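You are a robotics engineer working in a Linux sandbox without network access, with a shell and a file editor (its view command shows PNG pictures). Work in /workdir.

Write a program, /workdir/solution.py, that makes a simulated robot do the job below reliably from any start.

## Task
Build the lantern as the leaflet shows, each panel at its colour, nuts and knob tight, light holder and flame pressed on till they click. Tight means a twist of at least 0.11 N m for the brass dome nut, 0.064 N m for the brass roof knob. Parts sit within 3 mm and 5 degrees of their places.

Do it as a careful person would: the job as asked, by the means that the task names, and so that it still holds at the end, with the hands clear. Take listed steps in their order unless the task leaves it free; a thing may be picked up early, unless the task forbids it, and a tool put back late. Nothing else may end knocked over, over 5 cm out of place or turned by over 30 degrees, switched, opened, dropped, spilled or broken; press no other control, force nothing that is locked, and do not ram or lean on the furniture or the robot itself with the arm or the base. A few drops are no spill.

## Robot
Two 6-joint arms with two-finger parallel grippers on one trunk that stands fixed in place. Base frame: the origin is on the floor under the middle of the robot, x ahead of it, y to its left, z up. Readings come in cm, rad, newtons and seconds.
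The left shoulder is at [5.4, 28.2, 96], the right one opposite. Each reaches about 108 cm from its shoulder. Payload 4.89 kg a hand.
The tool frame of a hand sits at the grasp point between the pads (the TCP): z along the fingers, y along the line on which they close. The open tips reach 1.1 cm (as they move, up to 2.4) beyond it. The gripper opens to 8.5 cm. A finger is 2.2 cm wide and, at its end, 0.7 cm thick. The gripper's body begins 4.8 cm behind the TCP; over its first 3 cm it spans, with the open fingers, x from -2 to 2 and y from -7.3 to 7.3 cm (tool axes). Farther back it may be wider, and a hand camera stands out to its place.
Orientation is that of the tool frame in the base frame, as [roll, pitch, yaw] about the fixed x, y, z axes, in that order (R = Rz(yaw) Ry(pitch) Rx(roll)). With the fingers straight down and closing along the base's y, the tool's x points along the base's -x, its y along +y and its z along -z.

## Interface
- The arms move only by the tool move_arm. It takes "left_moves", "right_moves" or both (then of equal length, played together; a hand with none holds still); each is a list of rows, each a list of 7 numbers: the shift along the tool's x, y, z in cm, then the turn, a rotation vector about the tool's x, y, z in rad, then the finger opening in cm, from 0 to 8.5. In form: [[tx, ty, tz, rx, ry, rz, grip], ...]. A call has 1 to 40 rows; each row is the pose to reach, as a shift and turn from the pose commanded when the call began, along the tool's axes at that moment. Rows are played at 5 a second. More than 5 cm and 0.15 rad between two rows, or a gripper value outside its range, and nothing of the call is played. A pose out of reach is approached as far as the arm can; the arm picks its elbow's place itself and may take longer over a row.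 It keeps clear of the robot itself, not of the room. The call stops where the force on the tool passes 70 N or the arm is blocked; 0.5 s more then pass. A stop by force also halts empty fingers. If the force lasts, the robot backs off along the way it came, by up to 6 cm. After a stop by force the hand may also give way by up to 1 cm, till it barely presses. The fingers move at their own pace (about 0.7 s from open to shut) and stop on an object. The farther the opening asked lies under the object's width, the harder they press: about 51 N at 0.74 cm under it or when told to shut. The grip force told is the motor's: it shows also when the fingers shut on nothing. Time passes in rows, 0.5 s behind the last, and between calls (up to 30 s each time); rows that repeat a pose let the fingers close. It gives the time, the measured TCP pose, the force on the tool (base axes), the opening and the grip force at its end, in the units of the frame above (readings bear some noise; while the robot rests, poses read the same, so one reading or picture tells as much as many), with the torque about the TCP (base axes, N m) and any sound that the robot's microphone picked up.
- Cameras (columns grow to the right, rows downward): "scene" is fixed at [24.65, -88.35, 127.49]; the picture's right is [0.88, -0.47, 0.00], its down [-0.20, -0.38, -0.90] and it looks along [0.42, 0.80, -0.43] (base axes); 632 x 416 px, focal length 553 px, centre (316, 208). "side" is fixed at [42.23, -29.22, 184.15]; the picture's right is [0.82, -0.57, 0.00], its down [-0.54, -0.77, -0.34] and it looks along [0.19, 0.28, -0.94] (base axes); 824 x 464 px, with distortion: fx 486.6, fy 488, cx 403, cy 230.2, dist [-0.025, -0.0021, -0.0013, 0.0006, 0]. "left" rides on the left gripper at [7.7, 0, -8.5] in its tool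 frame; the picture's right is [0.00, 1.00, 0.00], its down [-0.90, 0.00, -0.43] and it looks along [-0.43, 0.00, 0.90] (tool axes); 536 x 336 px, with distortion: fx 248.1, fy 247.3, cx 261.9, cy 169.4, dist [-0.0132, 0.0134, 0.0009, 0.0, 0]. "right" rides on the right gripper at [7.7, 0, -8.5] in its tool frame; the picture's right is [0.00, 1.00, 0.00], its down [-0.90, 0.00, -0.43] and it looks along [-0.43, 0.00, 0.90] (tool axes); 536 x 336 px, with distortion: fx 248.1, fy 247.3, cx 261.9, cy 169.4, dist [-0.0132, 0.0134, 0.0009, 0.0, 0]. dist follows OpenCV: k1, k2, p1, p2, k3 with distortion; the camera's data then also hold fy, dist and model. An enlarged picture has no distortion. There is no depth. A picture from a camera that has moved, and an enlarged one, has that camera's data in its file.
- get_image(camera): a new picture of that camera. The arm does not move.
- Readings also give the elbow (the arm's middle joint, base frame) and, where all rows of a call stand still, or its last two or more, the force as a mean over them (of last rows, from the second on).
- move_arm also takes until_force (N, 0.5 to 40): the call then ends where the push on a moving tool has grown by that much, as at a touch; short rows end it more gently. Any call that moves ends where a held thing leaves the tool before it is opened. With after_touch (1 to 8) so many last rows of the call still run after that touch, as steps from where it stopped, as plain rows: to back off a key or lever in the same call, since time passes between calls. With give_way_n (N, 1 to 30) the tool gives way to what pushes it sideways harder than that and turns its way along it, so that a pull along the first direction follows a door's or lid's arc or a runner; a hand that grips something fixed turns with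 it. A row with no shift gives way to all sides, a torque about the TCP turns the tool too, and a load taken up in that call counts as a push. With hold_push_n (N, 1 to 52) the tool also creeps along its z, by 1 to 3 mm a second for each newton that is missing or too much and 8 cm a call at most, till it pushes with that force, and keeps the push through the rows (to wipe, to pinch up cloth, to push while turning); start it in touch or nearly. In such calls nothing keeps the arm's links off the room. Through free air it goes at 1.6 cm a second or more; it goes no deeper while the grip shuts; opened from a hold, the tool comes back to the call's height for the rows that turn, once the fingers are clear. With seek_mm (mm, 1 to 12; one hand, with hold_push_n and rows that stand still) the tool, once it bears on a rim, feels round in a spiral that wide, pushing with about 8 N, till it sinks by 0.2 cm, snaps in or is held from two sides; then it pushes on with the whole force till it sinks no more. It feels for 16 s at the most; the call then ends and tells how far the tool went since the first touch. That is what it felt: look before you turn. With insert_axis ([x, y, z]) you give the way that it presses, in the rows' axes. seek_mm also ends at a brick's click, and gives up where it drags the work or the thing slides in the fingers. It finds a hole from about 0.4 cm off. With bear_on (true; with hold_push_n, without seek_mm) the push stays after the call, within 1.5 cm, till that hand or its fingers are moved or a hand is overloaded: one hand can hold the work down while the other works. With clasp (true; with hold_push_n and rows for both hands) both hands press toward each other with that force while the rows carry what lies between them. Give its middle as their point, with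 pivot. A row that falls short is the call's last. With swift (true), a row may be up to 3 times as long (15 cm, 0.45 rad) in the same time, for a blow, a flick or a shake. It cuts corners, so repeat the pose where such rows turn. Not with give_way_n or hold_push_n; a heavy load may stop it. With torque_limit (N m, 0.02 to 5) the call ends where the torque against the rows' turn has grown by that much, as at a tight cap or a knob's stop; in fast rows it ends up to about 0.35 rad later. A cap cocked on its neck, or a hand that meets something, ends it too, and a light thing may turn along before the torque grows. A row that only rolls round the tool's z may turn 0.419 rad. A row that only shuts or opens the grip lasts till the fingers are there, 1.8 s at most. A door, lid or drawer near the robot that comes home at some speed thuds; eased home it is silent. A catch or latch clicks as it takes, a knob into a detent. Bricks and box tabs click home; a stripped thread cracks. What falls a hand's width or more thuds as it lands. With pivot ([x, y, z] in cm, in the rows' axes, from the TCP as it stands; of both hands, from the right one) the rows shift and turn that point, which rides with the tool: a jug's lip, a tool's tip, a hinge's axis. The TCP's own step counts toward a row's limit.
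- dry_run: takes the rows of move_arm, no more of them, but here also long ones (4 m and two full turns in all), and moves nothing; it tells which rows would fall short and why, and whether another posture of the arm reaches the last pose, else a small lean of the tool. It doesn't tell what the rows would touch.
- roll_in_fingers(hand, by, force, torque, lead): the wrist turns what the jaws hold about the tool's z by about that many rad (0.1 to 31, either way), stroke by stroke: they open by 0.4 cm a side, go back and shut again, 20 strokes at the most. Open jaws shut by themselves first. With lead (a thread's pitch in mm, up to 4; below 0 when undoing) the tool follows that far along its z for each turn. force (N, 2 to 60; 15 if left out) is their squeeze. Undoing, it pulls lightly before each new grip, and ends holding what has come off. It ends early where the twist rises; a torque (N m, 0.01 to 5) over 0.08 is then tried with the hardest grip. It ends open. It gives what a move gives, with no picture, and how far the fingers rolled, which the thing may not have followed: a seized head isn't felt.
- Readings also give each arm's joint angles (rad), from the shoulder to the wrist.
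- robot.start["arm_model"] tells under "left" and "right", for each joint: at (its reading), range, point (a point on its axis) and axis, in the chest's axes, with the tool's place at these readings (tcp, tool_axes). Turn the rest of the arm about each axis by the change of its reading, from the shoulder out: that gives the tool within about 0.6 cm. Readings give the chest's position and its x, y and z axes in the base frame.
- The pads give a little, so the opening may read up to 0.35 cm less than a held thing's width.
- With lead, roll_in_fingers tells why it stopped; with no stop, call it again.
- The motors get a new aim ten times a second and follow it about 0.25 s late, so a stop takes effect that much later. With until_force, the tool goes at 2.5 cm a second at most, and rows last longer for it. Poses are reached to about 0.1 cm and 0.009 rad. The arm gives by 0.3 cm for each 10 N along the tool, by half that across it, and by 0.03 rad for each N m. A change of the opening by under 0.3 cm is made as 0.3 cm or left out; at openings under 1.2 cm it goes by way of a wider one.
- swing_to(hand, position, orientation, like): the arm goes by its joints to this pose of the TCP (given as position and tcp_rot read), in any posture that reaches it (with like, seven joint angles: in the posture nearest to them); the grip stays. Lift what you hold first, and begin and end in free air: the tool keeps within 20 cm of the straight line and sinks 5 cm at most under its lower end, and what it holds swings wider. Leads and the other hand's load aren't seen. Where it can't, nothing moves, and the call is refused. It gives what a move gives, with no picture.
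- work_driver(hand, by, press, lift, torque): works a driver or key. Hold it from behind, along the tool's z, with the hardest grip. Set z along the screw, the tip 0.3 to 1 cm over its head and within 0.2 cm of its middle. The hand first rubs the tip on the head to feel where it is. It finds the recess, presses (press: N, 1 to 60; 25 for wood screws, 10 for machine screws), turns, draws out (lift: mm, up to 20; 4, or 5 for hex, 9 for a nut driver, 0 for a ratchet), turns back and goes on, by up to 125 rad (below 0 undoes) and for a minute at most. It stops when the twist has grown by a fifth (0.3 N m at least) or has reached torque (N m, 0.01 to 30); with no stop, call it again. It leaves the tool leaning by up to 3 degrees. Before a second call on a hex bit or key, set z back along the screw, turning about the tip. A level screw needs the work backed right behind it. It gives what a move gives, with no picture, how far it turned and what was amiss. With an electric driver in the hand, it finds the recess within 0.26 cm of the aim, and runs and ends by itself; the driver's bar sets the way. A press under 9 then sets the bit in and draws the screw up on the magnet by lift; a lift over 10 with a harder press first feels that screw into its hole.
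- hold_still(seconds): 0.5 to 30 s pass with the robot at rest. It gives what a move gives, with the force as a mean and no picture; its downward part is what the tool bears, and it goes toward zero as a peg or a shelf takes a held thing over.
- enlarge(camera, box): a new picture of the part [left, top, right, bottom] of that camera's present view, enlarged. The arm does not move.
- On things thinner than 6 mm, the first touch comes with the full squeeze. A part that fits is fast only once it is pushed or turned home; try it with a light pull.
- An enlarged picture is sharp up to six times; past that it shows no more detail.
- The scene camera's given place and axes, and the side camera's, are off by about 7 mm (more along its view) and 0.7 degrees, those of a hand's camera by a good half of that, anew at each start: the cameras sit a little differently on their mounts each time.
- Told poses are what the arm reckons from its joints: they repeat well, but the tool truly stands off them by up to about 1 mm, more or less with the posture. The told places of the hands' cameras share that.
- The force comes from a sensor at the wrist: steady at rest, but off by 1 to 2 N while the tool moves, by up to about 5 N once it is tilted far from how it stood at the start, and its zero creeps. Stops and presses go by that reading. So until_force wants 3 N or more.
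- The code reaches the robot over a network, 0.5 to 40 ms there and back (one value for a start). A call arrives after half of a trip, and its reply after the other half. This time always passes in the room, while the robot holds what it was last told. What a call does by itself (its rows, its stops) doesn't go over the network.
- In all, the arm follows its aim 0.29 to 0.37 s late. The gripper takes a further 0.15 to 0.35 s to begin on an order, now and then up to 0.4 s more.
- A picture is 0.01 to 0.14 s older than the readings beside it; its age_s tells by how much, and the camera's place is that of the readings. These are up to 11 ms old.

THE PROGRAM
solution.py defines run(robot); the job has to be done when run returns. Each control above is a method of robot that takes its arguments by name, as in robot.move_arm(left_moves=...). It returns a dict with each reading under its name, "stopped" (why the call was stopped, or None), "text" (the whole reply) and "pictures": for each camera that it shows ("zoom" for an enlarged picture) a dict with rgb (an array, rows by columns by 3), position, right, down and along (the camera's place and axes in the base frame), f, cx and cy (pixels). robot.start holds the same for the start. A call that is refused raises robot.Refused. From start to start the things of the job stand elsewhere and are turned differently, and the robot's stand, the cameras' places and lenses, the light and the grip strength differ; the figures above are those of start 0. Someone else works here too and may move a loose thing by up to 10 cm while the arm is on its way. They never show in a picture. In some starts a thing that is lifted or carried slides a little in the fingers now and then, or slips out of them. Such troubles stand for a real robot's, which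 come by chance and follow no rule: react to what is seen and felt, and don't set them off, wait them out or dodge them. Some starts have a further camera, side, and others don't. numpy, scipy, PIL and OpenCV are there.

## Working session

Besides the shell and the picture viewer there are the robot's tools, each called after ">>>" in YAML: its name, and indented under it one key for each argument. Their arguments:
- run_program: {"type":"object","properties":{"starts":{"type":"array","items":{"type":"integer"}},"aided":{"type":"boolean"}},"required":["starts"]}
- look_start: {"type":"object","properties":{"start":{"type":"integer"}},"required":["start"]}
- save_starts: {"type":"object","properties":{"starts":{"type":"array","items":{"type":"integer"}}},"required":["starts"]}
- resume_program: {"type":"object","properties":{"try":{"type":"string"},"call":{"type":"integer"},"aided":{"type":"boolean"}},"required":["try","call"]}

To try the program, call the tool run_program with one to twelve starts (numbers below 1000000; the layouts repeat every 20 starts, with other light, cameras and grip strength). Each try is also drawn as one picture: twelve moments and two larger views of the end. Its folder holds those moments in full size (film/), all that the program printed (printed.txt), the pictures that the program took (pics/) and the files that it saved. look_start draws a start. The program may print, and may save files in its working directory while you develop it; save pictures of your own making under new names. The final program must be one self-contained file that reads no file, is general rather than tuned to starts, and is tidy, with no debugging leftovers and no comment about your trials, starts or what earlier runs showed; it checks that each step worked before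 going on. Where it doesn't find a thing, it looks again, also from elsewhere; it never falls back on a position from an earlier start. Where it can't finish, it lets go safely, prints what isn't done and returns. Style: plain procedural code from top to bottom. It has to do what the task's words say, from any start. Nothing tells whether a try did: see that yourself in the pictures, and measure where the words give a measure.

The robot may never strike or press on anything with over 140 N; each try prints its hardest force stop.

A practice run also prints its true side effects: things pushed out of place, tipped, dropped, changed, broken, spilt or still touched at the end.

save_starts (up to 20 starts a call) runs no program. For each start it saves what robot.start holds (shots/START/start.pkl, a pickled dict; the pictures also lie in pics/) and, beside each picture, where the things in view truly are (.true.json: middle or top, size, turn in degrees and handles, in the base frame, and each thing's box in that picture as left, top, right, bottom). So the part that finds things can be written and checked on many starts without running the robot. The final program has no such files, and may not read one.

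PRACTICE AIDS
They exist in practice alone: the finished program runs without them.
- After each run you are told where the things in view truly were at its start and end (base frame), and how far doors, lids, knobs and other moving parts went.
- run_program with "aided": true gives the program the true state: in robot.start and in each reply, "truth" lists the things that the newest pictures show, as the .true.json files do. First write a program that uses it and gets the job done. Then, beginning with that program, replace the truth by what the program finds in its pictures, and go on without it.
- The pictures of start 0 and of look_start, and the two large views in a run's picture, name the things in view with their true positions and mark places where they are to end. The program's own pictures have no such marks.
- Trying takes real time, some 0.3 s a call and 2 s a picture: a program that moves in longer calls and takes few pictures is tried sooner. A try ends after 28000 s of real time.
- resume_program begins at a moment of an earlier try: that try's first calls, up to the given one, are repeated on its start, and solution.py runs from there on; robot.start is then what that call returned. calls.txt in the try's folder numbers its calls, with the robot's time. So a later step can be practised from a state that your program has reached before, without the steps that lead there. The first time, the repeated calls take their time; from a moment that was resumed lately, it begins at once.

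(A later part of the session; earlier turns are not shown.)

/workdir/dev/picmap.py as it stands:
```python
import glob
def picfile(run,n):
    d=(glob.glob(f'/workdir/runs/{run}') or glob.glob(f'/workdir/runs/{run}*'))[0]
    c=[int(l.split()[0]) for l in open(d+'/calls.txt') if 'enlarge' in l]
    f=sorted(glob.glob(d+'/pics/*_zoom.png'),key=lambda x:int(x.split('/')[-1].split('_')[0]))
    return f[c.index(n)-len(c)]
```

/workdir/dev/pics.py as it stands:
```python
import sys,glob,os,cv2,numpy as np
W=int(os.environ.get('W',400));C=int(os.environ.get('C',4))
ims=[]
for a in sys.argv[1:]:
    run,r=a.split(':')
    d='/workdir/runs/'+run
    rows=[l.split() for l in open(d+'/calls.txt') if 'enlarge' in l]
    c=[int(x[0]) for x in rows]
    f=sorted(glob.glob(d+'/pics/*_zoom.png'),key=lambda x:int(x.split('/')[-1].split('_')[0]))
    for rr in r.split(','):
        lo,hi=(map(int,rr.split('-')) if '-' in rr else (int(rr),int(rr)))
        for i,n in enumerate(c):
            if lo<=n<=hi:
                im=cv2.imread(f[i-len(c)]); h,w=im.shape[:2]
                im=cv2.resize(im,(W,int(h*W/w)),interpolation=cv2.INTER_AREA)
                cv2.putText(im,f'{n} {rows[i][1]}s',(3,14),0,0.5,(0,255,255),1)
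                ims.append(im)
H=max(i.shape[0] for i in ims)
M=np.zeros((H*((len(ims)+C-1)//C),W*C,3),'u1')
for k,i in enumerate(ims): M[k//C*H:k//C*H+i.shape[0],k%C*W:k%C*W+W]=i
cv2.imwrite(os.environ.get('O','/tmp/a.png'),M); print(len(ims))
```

```bash
cd /workdir && python3 lg.py 032_start10 528 740 | grep -E "!!|GAVE|LAID|examined|grip |drag|nudge|released|thud" | cut -c1-150 | head -40; echo; python3 lg.py 032_start11 380 670 | grep -E "!!|GAVE|LAID|examined|grip |drag|nudge|released|thud" | cut -c1-130 | head -50
```

```text
 533 1063.3 released w 8.66
 558 1122.0 LAID blue [78.77 24.39 75.]
 566 1136.6 examined blue q 1.84 [83.94 25.48 75.33] yaw -82.7 tilt 90.2
 567 1136.6 grip left [78.29 21.21 77.01] z [-0.04 0.52 -0.85] x [-1. -0.07 -0.] w 2.4485803478651293 3.8485803478651293
 576 1161.5 !! take the fingers did not close on the blue
 585 1175.2 examined blue q 1.84 [83.96 28.23 75.32] yaw -92.6 tilt 89.7
 585 1175.2 grip left [82.76 24.99 77.04] z [-0.02 0.39 -0.92] x [-1. -0.06 -0.] w 3.417862190245763 4.817862190245763
 596 1202.2 !! take the fingers did not close on the blue
 605 1215.5 examined blue q 1.84 [83.85 31.32 75.32] yaw -83.9 tilt 90.1
 605 1215.5 grip left [82.73 27.33 77.] z [-0.04 0.52 -0.85] x [-1. -0.07 -0.] w 2.424539482013804 3.824539482013804
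 614 1242.7 !! take the fingers did not close on the blue
 623 1256.3 examined blue q 1.83 [83.52 34.43 75.34] yaw -79.4 tilt 90.1
 623 1256.3 grip left [82.53 31.13 77.04] z [-0.05 0.39 -0.92] x [-0.99 -0.13 -0.] w 3.434026036575382 4.834026036575382
 632 1281.6 !! take the fingers did not close on the blue
 641 1294.8 examined blue q 1.83 [83.01 37.78 75.33] yaw -76.0 tilt 90.1
 641 1294.8 grip left [82.27 34.4 77.03] z [-0.08 0.38 -0.92] x [-0.98 -0.2 -0.] w 3.417850586072848 4.817850586072848
 651 1321.4 !! take the fingers did not close on the blue
 660 1334.5 examined blue q 1.83 [82.11 41.03 75.32] yaw -76.4 tilt 89.9
 661 1334.5 grip left [81.85 36.91 77.] z [-0.15 0.5 -0.85] x [-0.96 -0.28 -0.] w 2.440577351278266 3.8405773512782657
 671 1361.7 !! take the fingers did not close on the blue
 680 1375.2 examined blue q 1.83 [81.23 43.75 75.3] yaw -69.8 tilt 90.0
 680 1375.2 grip left [81.89 40.9 77.05] z [-0.49 -0.18 -0.85] x [-0.34 0.94 -0.] w 2.421546230084025 3.821546230084025
 689 1401.3 !! take the fingers did not close on the blue
 698 1416.2 examined blue q 1.84 [81.21 43.77 75.04] yaw 111.5 tilt 90.0
 698 1416.2 grip none
 698 1416.2 drag blue
 704 1436.7 -> drag 1.0
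 704 1436.7 !! take the blue lies where no hand can take it
 711 1451.6 !! TIME UP

 380 788.1 !! take the fingers did not close on the blue
 390 804.2 examined blue q 1.84 [82.21 23.74 75.06] yaw 77.5 tilt 90.2
 390 804.2 grip left [76.28 22.95 76.32] z [-0. 0.11 -0.99] x [-1. -0.02 -0.] w 8.6 8.5
 393 815.3 !! take the blue is no longer where it was seen
 402 828.8 examined blue q 1.67 [82.02 20.64 75.15] yaw 75.4 tilt 90.6
 403 828.8 grip left [80.71 25.24 76.93] z [-0.2 -0.48 -0.85] x [-0.92 0.38 -0.] w 2.064093566864385 3.464093566864385
 414 856.5 !! take the fingers did not close on the blue
 423 870.9 examined blue q 1.71 [81.83 20.34 75.08] yaw 76.6 tilt 90.4
 424 870.9 grip left [80.38 24.42 76.96] z [-0.16 -0.36 -0.92] x [0.92 -0.4 -0.] w 2.7744812229018643 4.174481222901864
 435 901.1 !! take the fingers did not close on the blue
 444 914.3 examined blue q 1.73 [81.64 19.61 75.04] yaw 93.7 tilt 89.8
 445 914.3 grip left [75.81 23.99 76.95] z [-0.17 -0.35 -0.92] x [0.9 -0.44 -0.] w 2.7624557530273597 4.162455753027359
 458 946.9 !! take the fingers did not close on the blue
 467 959.9 examined blue q 1.71 [81.42 19.13 75.07] yaw 67.5 tilt 90.6
 467 959.9 grip left [75.51 20.09 76.14] z [-0. -0.09 -1.] x [-1. 0.05 -0.] w 8.6 8.5
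 479 990.9 !! take the fingers did not close on the blue
 488 1003.8 examined blue q 1.82 [81.27 18.22 75.1] yaw 70.6 tilt 90.4
 489 1003.8 grip left [80.08 21.87 76.97] z [-0.02 -0.39 -0.92] x [-1. 0.06 -0.] w 2.822544146357184 4.222544146357183
 500 1029.6 !! take the fingers did not close on the blue
 509 1043.3 examined blue q 1.72 [81.1 17.42 75.08] yaw 68.9 tilt 90.5
 509 1043.3 grip left [80.06 21.14 76.96] z [-0.04 -0.39 -0.92] x [-1. 0.1 -0.] w 2.780378834141562 4.180378834141562
 521 1070.2 !! take the fingers did not close on the blue
 530 1084.0 examined blue q 1.66 [80.96 16.83 75.11] yaw 62.2 tilt 90.8
 530 1084.0 grip left [79.96 20.52 76.98] z [-0.04 -0.39 -0.92] x [-0.99 0.11 -0.] w 2.834252607595455 4.2342526075954545
 540 1108.9 !! take the fingers did not close on the blue
 549 1122.8 examined blue q 1.73 [80.72 16.25 75.14] yaw 63.4 tilt 90.6
 550 1122.8 grip left [79.73 19.91 76.98] z [-0.04 -0.39 -0.92] x [-0.99 0.11 -0.] w 2.89581860045945 4.29581860045945
 560 1147.5 !! take the fingers did not close on the blue
 569 1161.3 examined blue q 1.71 [80.56 15.76 75.12] yaw 58.3 tilt 90.7
 569 1161.3 grip left [79.58 19.47 76.97] z [-0.04 -0.39 -0.92] x [-0.99 0.12 -0.] w 2.8287365433163743 4.228736543316375
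 579 1186.0 !! take the fingers did not close on the blue
 588 1199.8 examined blue q 1.67 [80.33 15.25 75.12] yaw 61.4 tilt 90.8
 589 1199.8 grip left [79.35 18.93 76.98] z [-0.05 -0.39 -0.92] x [-0.99 0.12 -0.] w 2.857924228362675 4.2579242283626755
 599 1225.0 !! take the fingers did not close on the blue
 609 1242.6 examined blue q 1.80 [80.15 14.51 74.86] yaw 124.5 tilt 89.6
 609 1242.6 grip none
 609 1242.6 drag blue
 614 1259.3 -> drag 1.0
 614 1259.3 !! take the blue lies where no hand can take it
 623 1274.2 examined blue q 1.73 [80.38 8.18 74.83] yaw -100.3 tilt 90.0
 623 1274.2 grip none
 623 1274.2 drag blue
 628 1290.7 -> drag 1.0
 628 1290.7 !! take the blue lies where no hand can take it
 637 1305.7 examined blue q 1.84 [80.02 7.04 74.94] yaw -128.1 tilt 89.6
 637 1305.7 grip none
 637 1305.7 drag blue
 642 1322.5 -> drag 1.0
 642 1322.5 !! take the blue lies where no hand can take it
 652 1338.0 examined blue q 1.86 [81.31 9.17 74.91] yaw 157.5 tilt 89.6
```

```bash
cd /workdir && W=400 C=3 python3 dev/pics.py 032_start9:469,471,473,476,504,517,538,584,592 032_start10:566-570 032_start11:486-490 >/dev/null; awk '($1>=571 && $1<=576) || ($1>=591 && $1<=596)' runs/032_start10/res.txt | cut -c1-170; awk '($1>=495 && $1<=500) || ($1>=516 && $1<=521)' runs/032_start11/res.txt | cut -c1-170
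```

```text
 572 l n14 move [-0.1   1.36 -2.23] err mm [ 0.22 -4.2   5.9 ] rot mrad [-16.  -1.   2.] F [-0.2 -0.3  0.3] w 3.78 0N {'until_force': 3.0}
 573 l n7  move [-0.07  1.    0.1 ] err mm [ 0.26 -0.8  -0.96] rot mrad [-14.  -3.   2.] F [-0.4 -0.8 -0.5] w 3.78 0N 
 574 l n3  move [0. 0. 0.] err mm [ 0.26 -0.9  -0.66] rot mrad [-14.  -1.   2.] F [-0.1 -1.   0.5] w 0.00 29N 
 575 l n14 move [-0.22  2.99  8.9 ] err mm [ 0.02  0.17 -1.26] rot mrad [-14.  -3.   2.] F [-0.8 -0.5 -0.7] w 0.00 29N 
 576 l n3  move [0. 0. 0.] err mm [ 0.02  0.17 -1.26] rot mrad [-14.  -3.   2.] F [-0.8 -0.2 -0.7] w 0.00 28N 
 591 l n14 move [-0.07  1.08 -2.57] err mm [ 0.09 -2.64  6.59] rot mrad [-15.   3.   3.] F [-0.6 -0.3  1. ] w 4.84 0N {'until_force': 3.0}
 592 l n7  move [-0.06  1.    0.1 ] err mm [-0.36  0.14 -0.05] rot mrad [-17.   3.   5.] F [ 0.2 -2.2  0.4] w 4.84 2N 
 594 l n3  move [-0.03  0.05 -0.31] err mm [ 0.44 -0.56  2.65] rot mrad [-3. -5.  4.] F [ 1.5 -1.5  5.1] w 0.00 30N 
 594 l n3  move [0. 0. 0.] err mm [ 0.44 -0.56  2.65] rot mrad [-3. -5.  4.] F [ 1.5 -1.5  5.1] w 0.00 30N 
 595 l n14 move [-0.19  2.99  8.9 ] err mm [-0.56 -0.1  -0.35] rot mrad [-5. -2.  5.] F [-0.1 -0.5 -0.9] w 0.00 30N 
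 596 l n3  move [0. 0. 0.] err mm [-0.56 -0.1  -0.35] rot mrad [-5. -2.  5.] F [-0.4 -0.7 -0.7] w 0.00 30N 
 495 l n2  move [-0.03 -0.08  0.  ] err mm [-0.44 -0.2  -0.07] rot mrad [ 0. -0. -3.] F [-0.3  0.2 -0.3] w 4.28 0N 
 496 l n12 move [-0.05 -0.91 -2.16] err mm [ 0.2   5.33 12.16] rot mrad [ 2. -0. -3.] F [-0.4  0.5  0.3] w 4.28 0N {'until_force': 3.0}
 497 l n7  move [-0.06 -1.    0.1 ] err mm [-0.12 -0.45  0.03] rot mrad [ 2. -0. -3.] F [ 0.   1.1 -0.4] w 4.28 0N 
 498 l n3  move [0. 0. 0.] err mm [-0.12 -0.45  0.13] rot mrad [ 2. -0. -3.] F [-0.2  1.2 -0.6] w 0.00 20N 
 499 l n14 move [-0.18 -2.99  8.9 ] err mm [-0.46 -0.2  -0.07] rot mrad [ 2. -0. -3.] F [ 0.1  0.6 -1.1] w 0.00 20N 
 500 l n3  move [0. 0. 0.] err mm [-0.46 -0.2  -0.17] rot mrad [ 2. -0. -3.] F [ 0.1  0.6 -1. ] w 0.00 19N 
 516 l n2  move [0.03 0.07 0.  ] err mm [-0.03  0.08  0.03] rot mrad [-3.  0.  2.] F [-0.4  0.7 -0.3] w 4.18 0N 
 517 l n12 move [-0.09 -0.89 -2.11] err mm [ 0.54  5.04 11.68] rot mrad [-2.  0.  3.] F [-0.2  0.9  0.1] w 4.18 0N {'until_force': 3.0}
 518 l n7  move [-0.1 -1.   0.1] err mm [-0.26  0.15 -0.04] rot mrad [-3.  0.  3.] F [-0.3  1.1 -0.2] w 4.18 0N 
 519 l n3  move [0. 0. 0.] err mm [-0.26  0.35 -0.04] rot mrad [-2.  0.  3.] F [-0.6  0.5 -0.8] w 0.00 27N 
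 520 l n14 move [-0.29 -2.99  8.9 ] err mm [-0.21  0.71 -0.34] rot mrad [-2.  0.  3.] F [-0.4  0.5 -1. ] w 0.00 28N 
 521 l n3  move [0. 0. 0.] err mm [-0.21  0.81 -0.34] rot mrad [-2.  0.  3.] F [-0.5  0.6 -1.1] w 0.00 28N 
```

View /tmp/a.png

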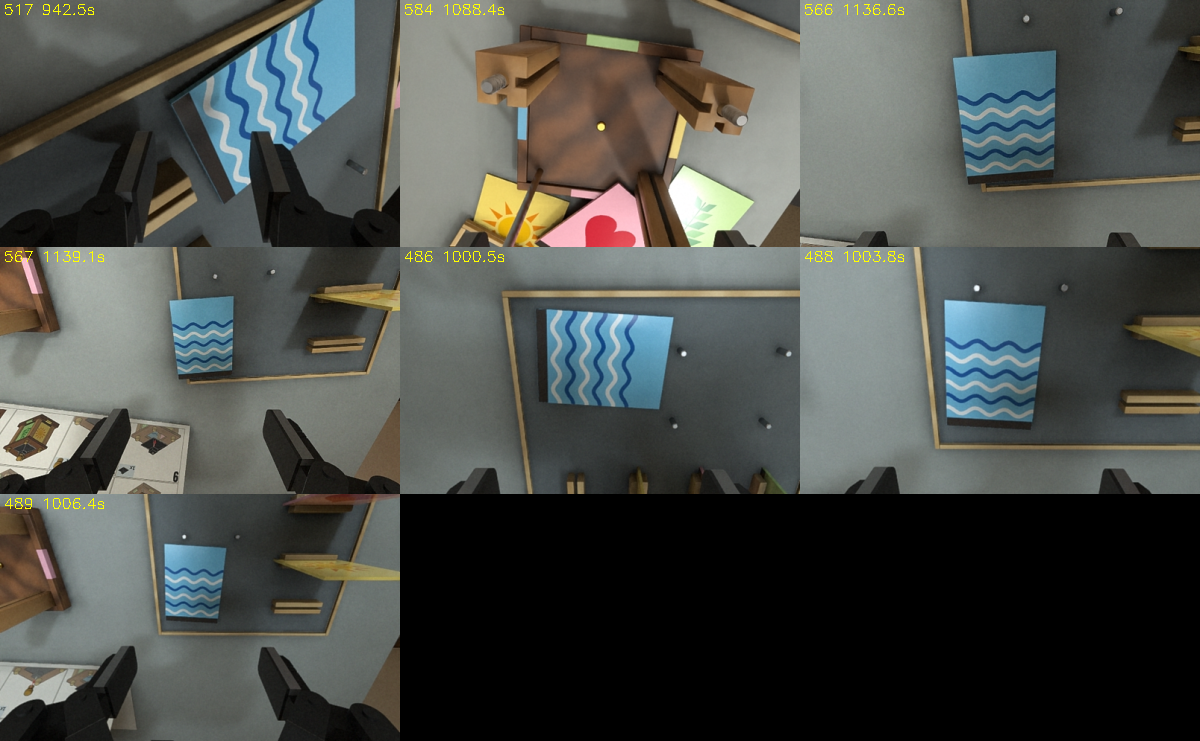

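```bash
cd /workdir && cat dev/lib.py | head -40; ls runs/032_start11/pics | grep json | awk -F_ '$1>=400 && $1<=670 {printf $1" "}'; grep -E "^ *(609|623|637|488|402) " runs/032_start11/log.txt | cut -c1-150; grep -n enlarge runs/032_start11/calls.txt | awk -F: '$1>=600 && $1<=640' | cut -c1-120 | head -12
```

```text
import json,glob,os,pickle,sys
from scipy.optimize import least_squares
for _f in os.environ.get('PARTS','core motion vision parts detect').split():
    exec(open(f'/workdir/src/{_f}.py').read())
np.set_printoptions(suppress=True,linewidth=180,precision=3)
for c in ('left','right','scene','side'): S['fix',c]=np.eye(4); S['grey',c]=np.float32([4.9,-.04,.01])
exec(open('/workdir/dev/picmap.py').read())
def load(run,n,cam):
    f=picfile(run,n) if run>'006' else glob.glob(f'/workdir/runs/{run}*/pics/{n:03d}_*.png')[0]
    p=json.load(open(f[:-4]+'.json')); p['rgb']=cv2.imread(f)[:,:,::-1].copy()
    return as_view(cam,p)
def draw(view,model,T,up=1):
    im=np.ascontiguousarray(cv2.resize(view['rgb'],None,fx=up,fy=up,interpolation=cv2.INTER_CUBIC).clip(0,255).astype('u1'))
    hands=[apply(inv(T),c) for c in view.get('fingers',[])]
    for name,pieces,covers in model:
        P,N=outline(view,pieces,covers+hands,T)
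        for u in (to_pixels(view,apply(T,P))+.5)*up-.5:
            cv2.circle(im,(int(round(u[0]*16)),int(round(u[1]*16))),10,(0,255,255),-1,cv2.LINE_AA,4)
    return im
def sheet(ims,out='/tmp/a.png',cols=3):
    H=max(i.shape[0] for i in ims);W=max(i.shape[1] for i in ims)
    M=np.zeros((H*((len(ims)+cols-1)//cols),W*cols,3),'u1')
    for k,i in enumerate(ims): M[k//cols*H:k//cols*H+i.shape[0],k%cols*W:k%cols*W+i.shape[1]]=i
    cv2.imwrite(out,M[:,:,::-1])
def geofit(build,g0,views,place,gs,reaches=(.25,.15,.1,.06,.05)):
    """joint fit of geometry and pose: build(g)->model, place(g,view)->T"""
    g=np.array(g0,float); g0=g.copy()
    for reach in reaches:
        obs=[]
        for v in views:
            T=place(g,v)
            for k,(name,pieces,covers) in enumerate(build(g)):
                P,N=outline(v,pieces,covers,T)
                if len(P)<3: continue
                q=apply(T,P);uv=to_pixels(v,q);sc=v['f']/np.median(q[:,2])
                o,s=edge_offsets(v,name,uv,N,max(3,reach*sc)); m=s>0.04
                obs.append((v,k,(uv+N*o[:,None])[m],sc))
        def res(g):
            M=build(g); out=[]
            for v,k,e,sc in obs:
413 415 418 427 436 438 441 448 451 452 456 470 472 473 478 492 494 495 500 516 518 521 530 538 540 541 545 560 562 566 581 584 588 601 603 604 608 622 624 628 641 643 644 649 663 665 666  402  828.8   meas #172 blue n2 sh 0.13 [74.17 19.56 74.47] yaw 105.1 tilt 1.8  ag 0.24
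 402  828.8   meas #173 blue n2 sh 0.15 [73.88 19.47 74.66] yaw 105.0 tilt 2.9  ag 0.25
 402  828.8   meas #174 blue n2 sh 0.84 [69.22 20.54 75.02] yaw 75.4 tilt 89.4  ag 0.83
 402  828.8   meas #175 blue n2 sh 0.14 [69.26 22.89 78.61] yaw 61.6 tilt 91.3  ag 0.21
 402  828.8   meas #176 blue n2 sh 0.83 [69.22 20.54 75.05] yaw 76.7 tilt 89.4  ag 0.83
 402  828.8   meas #177 blue n2 sh 0.79 [82.02 20.64 75.14] yaw 82.8 tilt 90.3  ag 0.83
 402  828.8   strip identify FLIPPED up -0.01
 402  828.8   examined blue q 1.67 [82.02 20.64 75.15] yaw 75.4 tilt 90.6
 488 1003.8   meas #204 blue n2 sh 0.29 [74.31 14.39 73.91] yaw -93.3 tilt 5.4  ag 0.25
 488 1003.8   meas #205 blue n2 sh 0.34 [74.15 14.39 73.9 ] yaw -93.0 tilt 6.2  ag 0.25
 488 1003.8   meas #206 blue n2 sh 0.98 [68.49 18.97 75.01] yaw 70.6 tilt 89.6  ag 0.84
 488 1003.8   meas #207 blue n2 sh 0.21 [68.02 15.74 77.75] yaw 83.0 tilt 85.2  ag 0.35
 488 1003.8   meas #208 blue n2 sh 0.98 [68.5  18.97 75.04] yaw 74.0 tilt 89.7  ag 0.84
 488 1003.8   strip identify FLIPPED up -0.01
 488 1003.8   examined blue q 1.82 [81.27 18.22 75.1 ] yaw 70.6 tilt 90.4
 609 1242.6   meas #246 blue n2 sh 0.44 [73.04 10.79 74.16] yaw -94.1 tilt 7.6  ag 0.27
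 609 1242.6   meas #247 blue n2 sh 0.37 [72.8  10.81 74.7 ] yaw -95.4 tilt 8.3  ag 0.26
 609 1242.6   meas #248 blue n2 sh 0.93 [80.15 14.51 74.85] yaw 118.9 tilt 89.7  ag 0.85
 609 1242.6   meas #249 blue n2 sh 0.32 [66.44 12.46 78.71] yaw 82.4 tilt 87.0  ag 0.36
 609 1242.6   meas #250 blue n2 sh 0.94 [67.44 16.   74.96] yaw 124.5 tilt 90.4  ag 0.85
 609 1242.6   strip identify FLIPPED up 0.01
 609 1242.6   examined blue q 1.80 [80.15 14.51 74.86] yaw 124.5 tilt 89.6
 609 1242.6 take blue
 609 1242.6   grip none
 609 1242.6 drag blue
 623 1274.2   meas #251 blue n2 sh 0.29 [72.27  5.48 74.57] yaw -104.2 tilt 2.2  ag 0.29
 623 1274.2   meas #252 blue n2 sh 0.41 [72.4   5.42 74.7 ] yaw -101.9 tilt 2.6  ag 0.24
 623 1274.2   meas #253 blue n2 sh 0.88 [80.38  8.18 74.83] yaw -100.3 tilt 90.0  ag 0.85
 623 1274.2   meas #254 blue n2 sh 0.52 [66.46  6.54 78.48] yaw 78.4 tilt 83.3  ag 0.24
 623 1274.2   meas #255 blue n2 sh 0.83 [67.8  10.73 75.2 ] yaw -101.8 tilt 90.0  ag 0.84
 623 1274.2   strip identify kept up -0.00
 623 1274.2   examined blue q 1.73 [80.38  8.18 74.83] yaw -100.3 tilt 90.0
 623 1274.2 take blue
 623 1274.2   grip none
 623 1274.2 drag blue
 637 1305.7   meas #256 blue n2 sh 0.45 [72.03  4.34 75.03] yaw -102.8 tilt 1.9  ag 0.24
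 637 1305.7   meas #257 blue n2 sh 0.46 [71.79  4.37 75.1 ] yaw -102.8 tilt 2.4  ag 0.23
 637 1305.7   meas #258 blue n2 sh 0.99 [80.04  7.06 74.85] yaw -143.1 tilt 89.7  ag 0.85
 637 1305.7   meas #259 blue n2 sh 0.53 [66.18  5.74 79.91] yaw 77.4 tilt 87.3  ag 0.24
 637 1305.7   meas #260 blue n2 sh 1.00 [67.53  9.84 75.03] yaw -128.1 tilt 90.4  ag 0.84
 637 1305.7   strip identify FLIPPED up 0.01
 637 1305.7   examined blue q 1.84 [80.02  7.04 74.94] yaw -128.1 tilt 89.6
 637 1305.7 take blue
 637 1305.7   grip none
 637 1305.7 drag blue
607:607 1239.3 s enlarge
609:609 1242.7 s enlarge
610:610 1245.4 s enlarge
621:621 1270.9 s enlarge
623:623 1274.3 s enlarge
624:624 1277.0 s enlarge
635:635 1302.3 s enlarge
637:637 1305.7 s enlarge
638:638 1308.4 s enlarge
```

```bash
cd /workdir && W=330 C=4 python3 dev/pics.py 032_start9:464-515 >/dev/null; python3 lg.py 032_start9 456 510 | grep -v " meas \| fit " | grep -iE "heard|sound|thud|TOUCH|stop" | cut -c1-200; awk '($1>=498 && $1<=503)' runs/032_start9/res.txt | cut -c1-170
```

```text
 476 842.3 move l {u3.0} [91.22 27.71 77.32] F [-0.8 -0.8 -0.3] w 4.48 | s15 TOUCH
 498 r n4  move [0.   0.   7.39] err mm [-0.36  0.41  0.67] rot mrad [-2.  3. -5.] F [-0.7 -0.7 -0.4] w 0.28 36N 
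 499 r n11 move [11.6  15.33  0.  ] err mm [-0.22  0.61  0.47] rot mrad [-2.  1.  2.] F [-2.5 -1.   0.2] w 0.28 36N 
 500 r n9  move [  0.     0.   -19.52] err mm [-0.12  0.51  0.11] rot mrad [-2.  1.  0.] F [-2.7 -0.2  0.9] w 0.28 36N 
 501 r n3  move [0. 0. 0.] err mm [-0.22  0.51  0.11] rot mrad [-2.  1.  0.] F [-2.6 -0.6  1. ] w 1.99 0N 
 502 r n3  move [0. 0. 7.] err mm [-0.22  0.31  0.11] rot mrad [-2.  1.  0.] F [-2.1 -0.5  0. ] w 1.99 0N 
 503 r n2  move [0.   0.   3.66] err mm [-0.22  0.51  0.34] rot mrad [-2.  1.  0.] F [-2.2 -0.6  0.3] w 1.99 0N 
```

View /tmp/a.png

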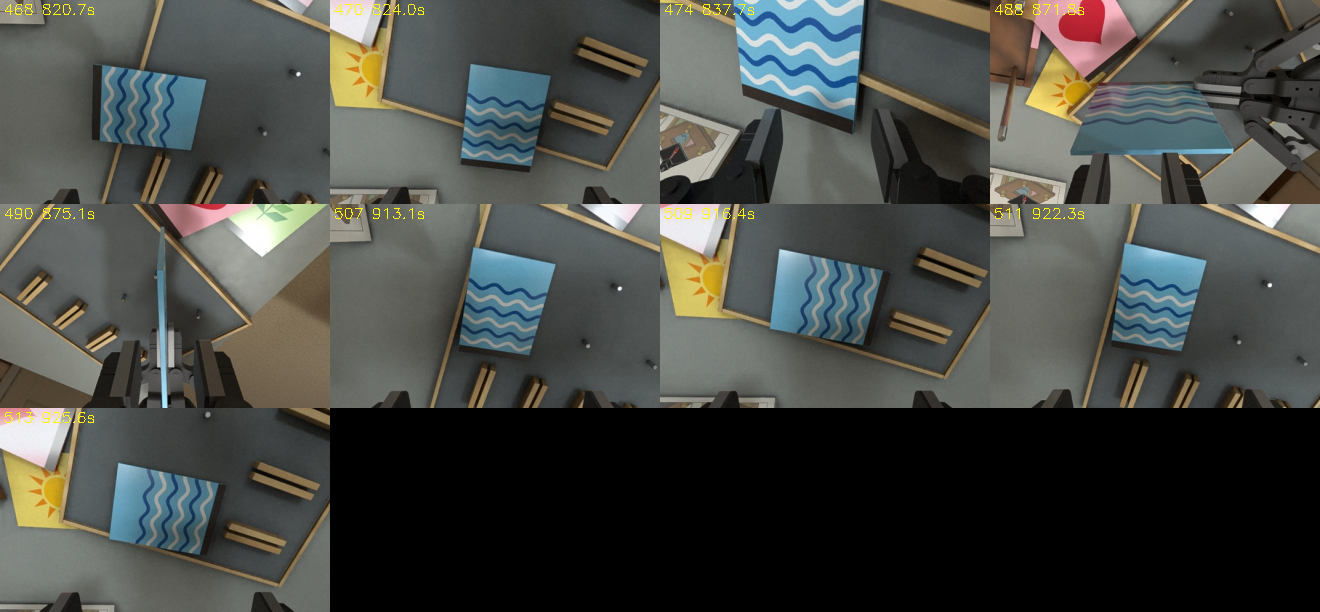

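```bash
cd /workdir && python3 lg.py 032_start9 438 464 | cut -c1-170 | head -24; awk '($1>=440 && $1<=450)' runs/032_start9/res.txt | cut -c1-170; grep -hE "examined (blue|pink|green|yellow) q 1" runs/03[02]_start*/log.txt runs/02[5-9]_start*/log.txt | awk '$NF<20' | awk '{t=$NF; k=(t==0)?"0":(t<6?"<6":"<20"); n[k]++} END{for(k in n) print k,n[k]}';  grep -E "examined (blue|pink|green|yellow|post) q 1" runs/03[02]_start*/log.txt runs/02[5-9]_start*/log.txt | awk '$NF<20 && $NF>0' | cut -c1-140 | head -20
```

```text
 438 751.6 meas #214 blue n2 sh 0.82 [84.56 38.05 74.58] yaw -178.9 tilt 4.6 ag 0.33
 438 751.6 meas #215 blue n2 sh 0.82 [84.55 38.07 74.59] yaw -178.9 tilt 4.7 ag 0.33
 438 751.6 meas #216 blue n2 sh 0.41 [87.15 45.19 77.91] yaw -3.3 tilt 80.0 ag 0.38
 438 751.6 meas #217 blue n2 sh 0.45 [87.81 32.56 78.65] yaw -177.9 tilt 92.1 ag 0.35
 438 751.6 examined blue q 1.25 [84.56 38.05 74.58] yaw -178.9 tilt 4.6
 438 751.6 take blue
 438 751.6 grip left [85.38 38.03 84.82] z [-0.08 0. -1.] x [0.02 -1. -0.] w 0.3 1.7
 440 759.7 move l {u10.0} [85.84 38. 89.69] F [-0.1 1.8 0.] w 1.71 | 
 441 759.7 meas #218 blue n1 sh 0.81 [84.56 38.04 74.6] yaw -179.3 tilt 4.6 
 441 759.7 meas #219 blue n4 sh 0.82 [84.54 38.01 74.61] yaw -179.2 tilt 4.7 
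 443 764.3 move l {u3.0} [85.38 38.01 84.93] F [-0.4 0.7 0.3] w 1.71 | 
 445 767.9 move l {u25.0} [85.48 38. 88.06] F [-0.6 1.3 -4.4] w 0.31 | 
 445 767.9 hand_over left False
 445 767.9 meeting [72.09 10.17 95.58] takes [0. 0. -1.] gives [0.43 -0.75 -0.5] tips [-0. -2.01 5.5] views 1
 455 794.1 meas #220 blue n2 sh 0.97 [73.86 7.1 88.72] yaw 30.9 tilt 59.6 
 455 794.1 meas #221 blue n2 sh 0.96 [74.21 6.47 88.33] yaw 30.8 tilt 59.8 
 455 794.1 meas #222 blue n2 sh 0.56 [74.12 7.36 86.26] yaw 28.2 tilt 60.0 
 455 794.1 meas #223 blue n2 sh 0.64 [73.8 7.35 86.23] yaw 30.3 tilt 62.6 
 463 812.3 LAID blue [84.49 24.11 75.]
 463 812.3 locate blue
 440 l n2  move [ 0.    0.   -3.81] err mm [ 0.7  -0.18  0.66] rot mrad [3. 7. 2.] F [-0.1  1.8  0. ] w 1.71 0N {'until_force': 10.0}
 442 l n2  move [-0.08 -0.01  0.  ] err mm [ 1.07 -0.24  0.86] rot mrad [3. 5. 2.] F [ 0.1  0.6 -0.1] w 1.71 0N 
 443 l n14 move [-0.38  0.01 -4.78] err mm [ 0.72 -0.06  0.81] rot mrad [3. 5. 2.] F [-0.4  0.7  0.3] w 1.71 0N {'until_force': 3.0}
 444 l n3  move [0. 0. 0.] err mm [ 0.92 -0.06  1.11] rot mrad [  3. -13.   3.] F [-0.7  1.3  0.1] w 0.31 36N 
 445 l n7  move [0. 0. 3.] err mm [ 1.72 -0.16  2.11] rot mrad [-9.  0.  1.] F [-0.6  1.3 -4.4] w 0.31 36N {'until_force': 25.0}
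 446 l n5  move [-1.96 -3.89  2.12] err mm [ 1.02 -0.65  1.3 ] rot mrad [-4.  5.  7.] F [ 0.5  0.6 -4.2] w 0.31 36N 
 447 l n7  move [ 0.    0.   13.56] err mm [ 0.62 -0.45  2.3 ] rot mrad [-0. 15.  4.] F [-0.7  1.5 -3.2] w 0.28 37N 
 448 l n28 move [-13.87 -19.43   0.  ] err mm [ 2.65 -0.78  1.4 ] rot mrad [-3.  6.  6.] F [ 0.2 -1.5 -1.8] w 0.28 37N 
 449 l n5  move [-0.26  0.08 -9.75] err mm [-0.75  0.12 -0.07] rot mrad [-3.  6.  6.] F [-0.8 -1.7 -1.7] w 0.28 37N 
 450 r n16 move [22.09 37.17 -5.42] err mm [ 0.41 -0.41  0.01] rot mrad [ 2.  2. -2.] F [-0.2 -1.   0. ] w 2.41 0N 
<20 13
<6 1
0 137
runs/032_start9/log.txt: 438  751.6   examined blue q 1.25 [84.56 38.05 74.58] yaw -178.9 tilt 4.6
runs/025_start61/log.txt: 686 1259.6   examined blue q 1.31 [90.84 16.38 74.01] yaw 167.6 tilt 17.2
runs/027_start79/log.txt:1028 1945.1   examined pink q 1.55 [83.97 18.04 74.74] yaw 138.1 tilt 14.1
runs/027_start79/log.txt:1052 1989.2   examined pink q 1.18 [84.11 18.03 74.27] yaw 134.0 tilt 15.9
runs/027_start79/log.txt:1074 2027.4   examined pink q 1.49 [84.25 17.92 74.93] yaw 138.9 tilt 15.8
runs/027_start79/log.txt:1100 2074.3   examined pink q 1.18 [84.02 18.11 74.27] yaw 134.5 tilt 15.1
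runs/027_start79/log.txt:1108 2110.6   examined pink q 1.46 [84.79 17.5  75.07] yaw 139.0 tilt 19.1
runs/027_start79/log.txt:1130 2154.3   examined pink q 1.63 [85.19 19.42 74.77] yaw 150.8 tilt 16.7
runs/027_start79/log.txt:1149 2190.8   examined pink q 1.62 [85.41 19.41 74.83] yaw 150.8 tilt 17.6
runs/027_start79/log.txt:1170 2232.4   examined pink q 1.64 [85.33 19.48 74.8 ] yaw 150.8 tilt 17.2
runs/029_start75/log.txt: 950 1967.5   examined pink q 1.80 [72.36 26.5  74.9 ] yaw 151.6 tilt 17.0
runs/029_start75/log.txt: 974 2010.5   examined pink q 1.78 [72.35 26.51 74.91] yaw 151.8 tilt 17.1
runs/029_start75/log.txt: 997 2055.1   examined pink q 1.78 [72.34 26.47 74.89] yaw 151.8 tilt 17.2
runs/029_start77/log.txt: 495  962.3   examined blue q 1.29 [ 74.12 -11.49  74.23] yaw -72.4 tilt 16.6
```

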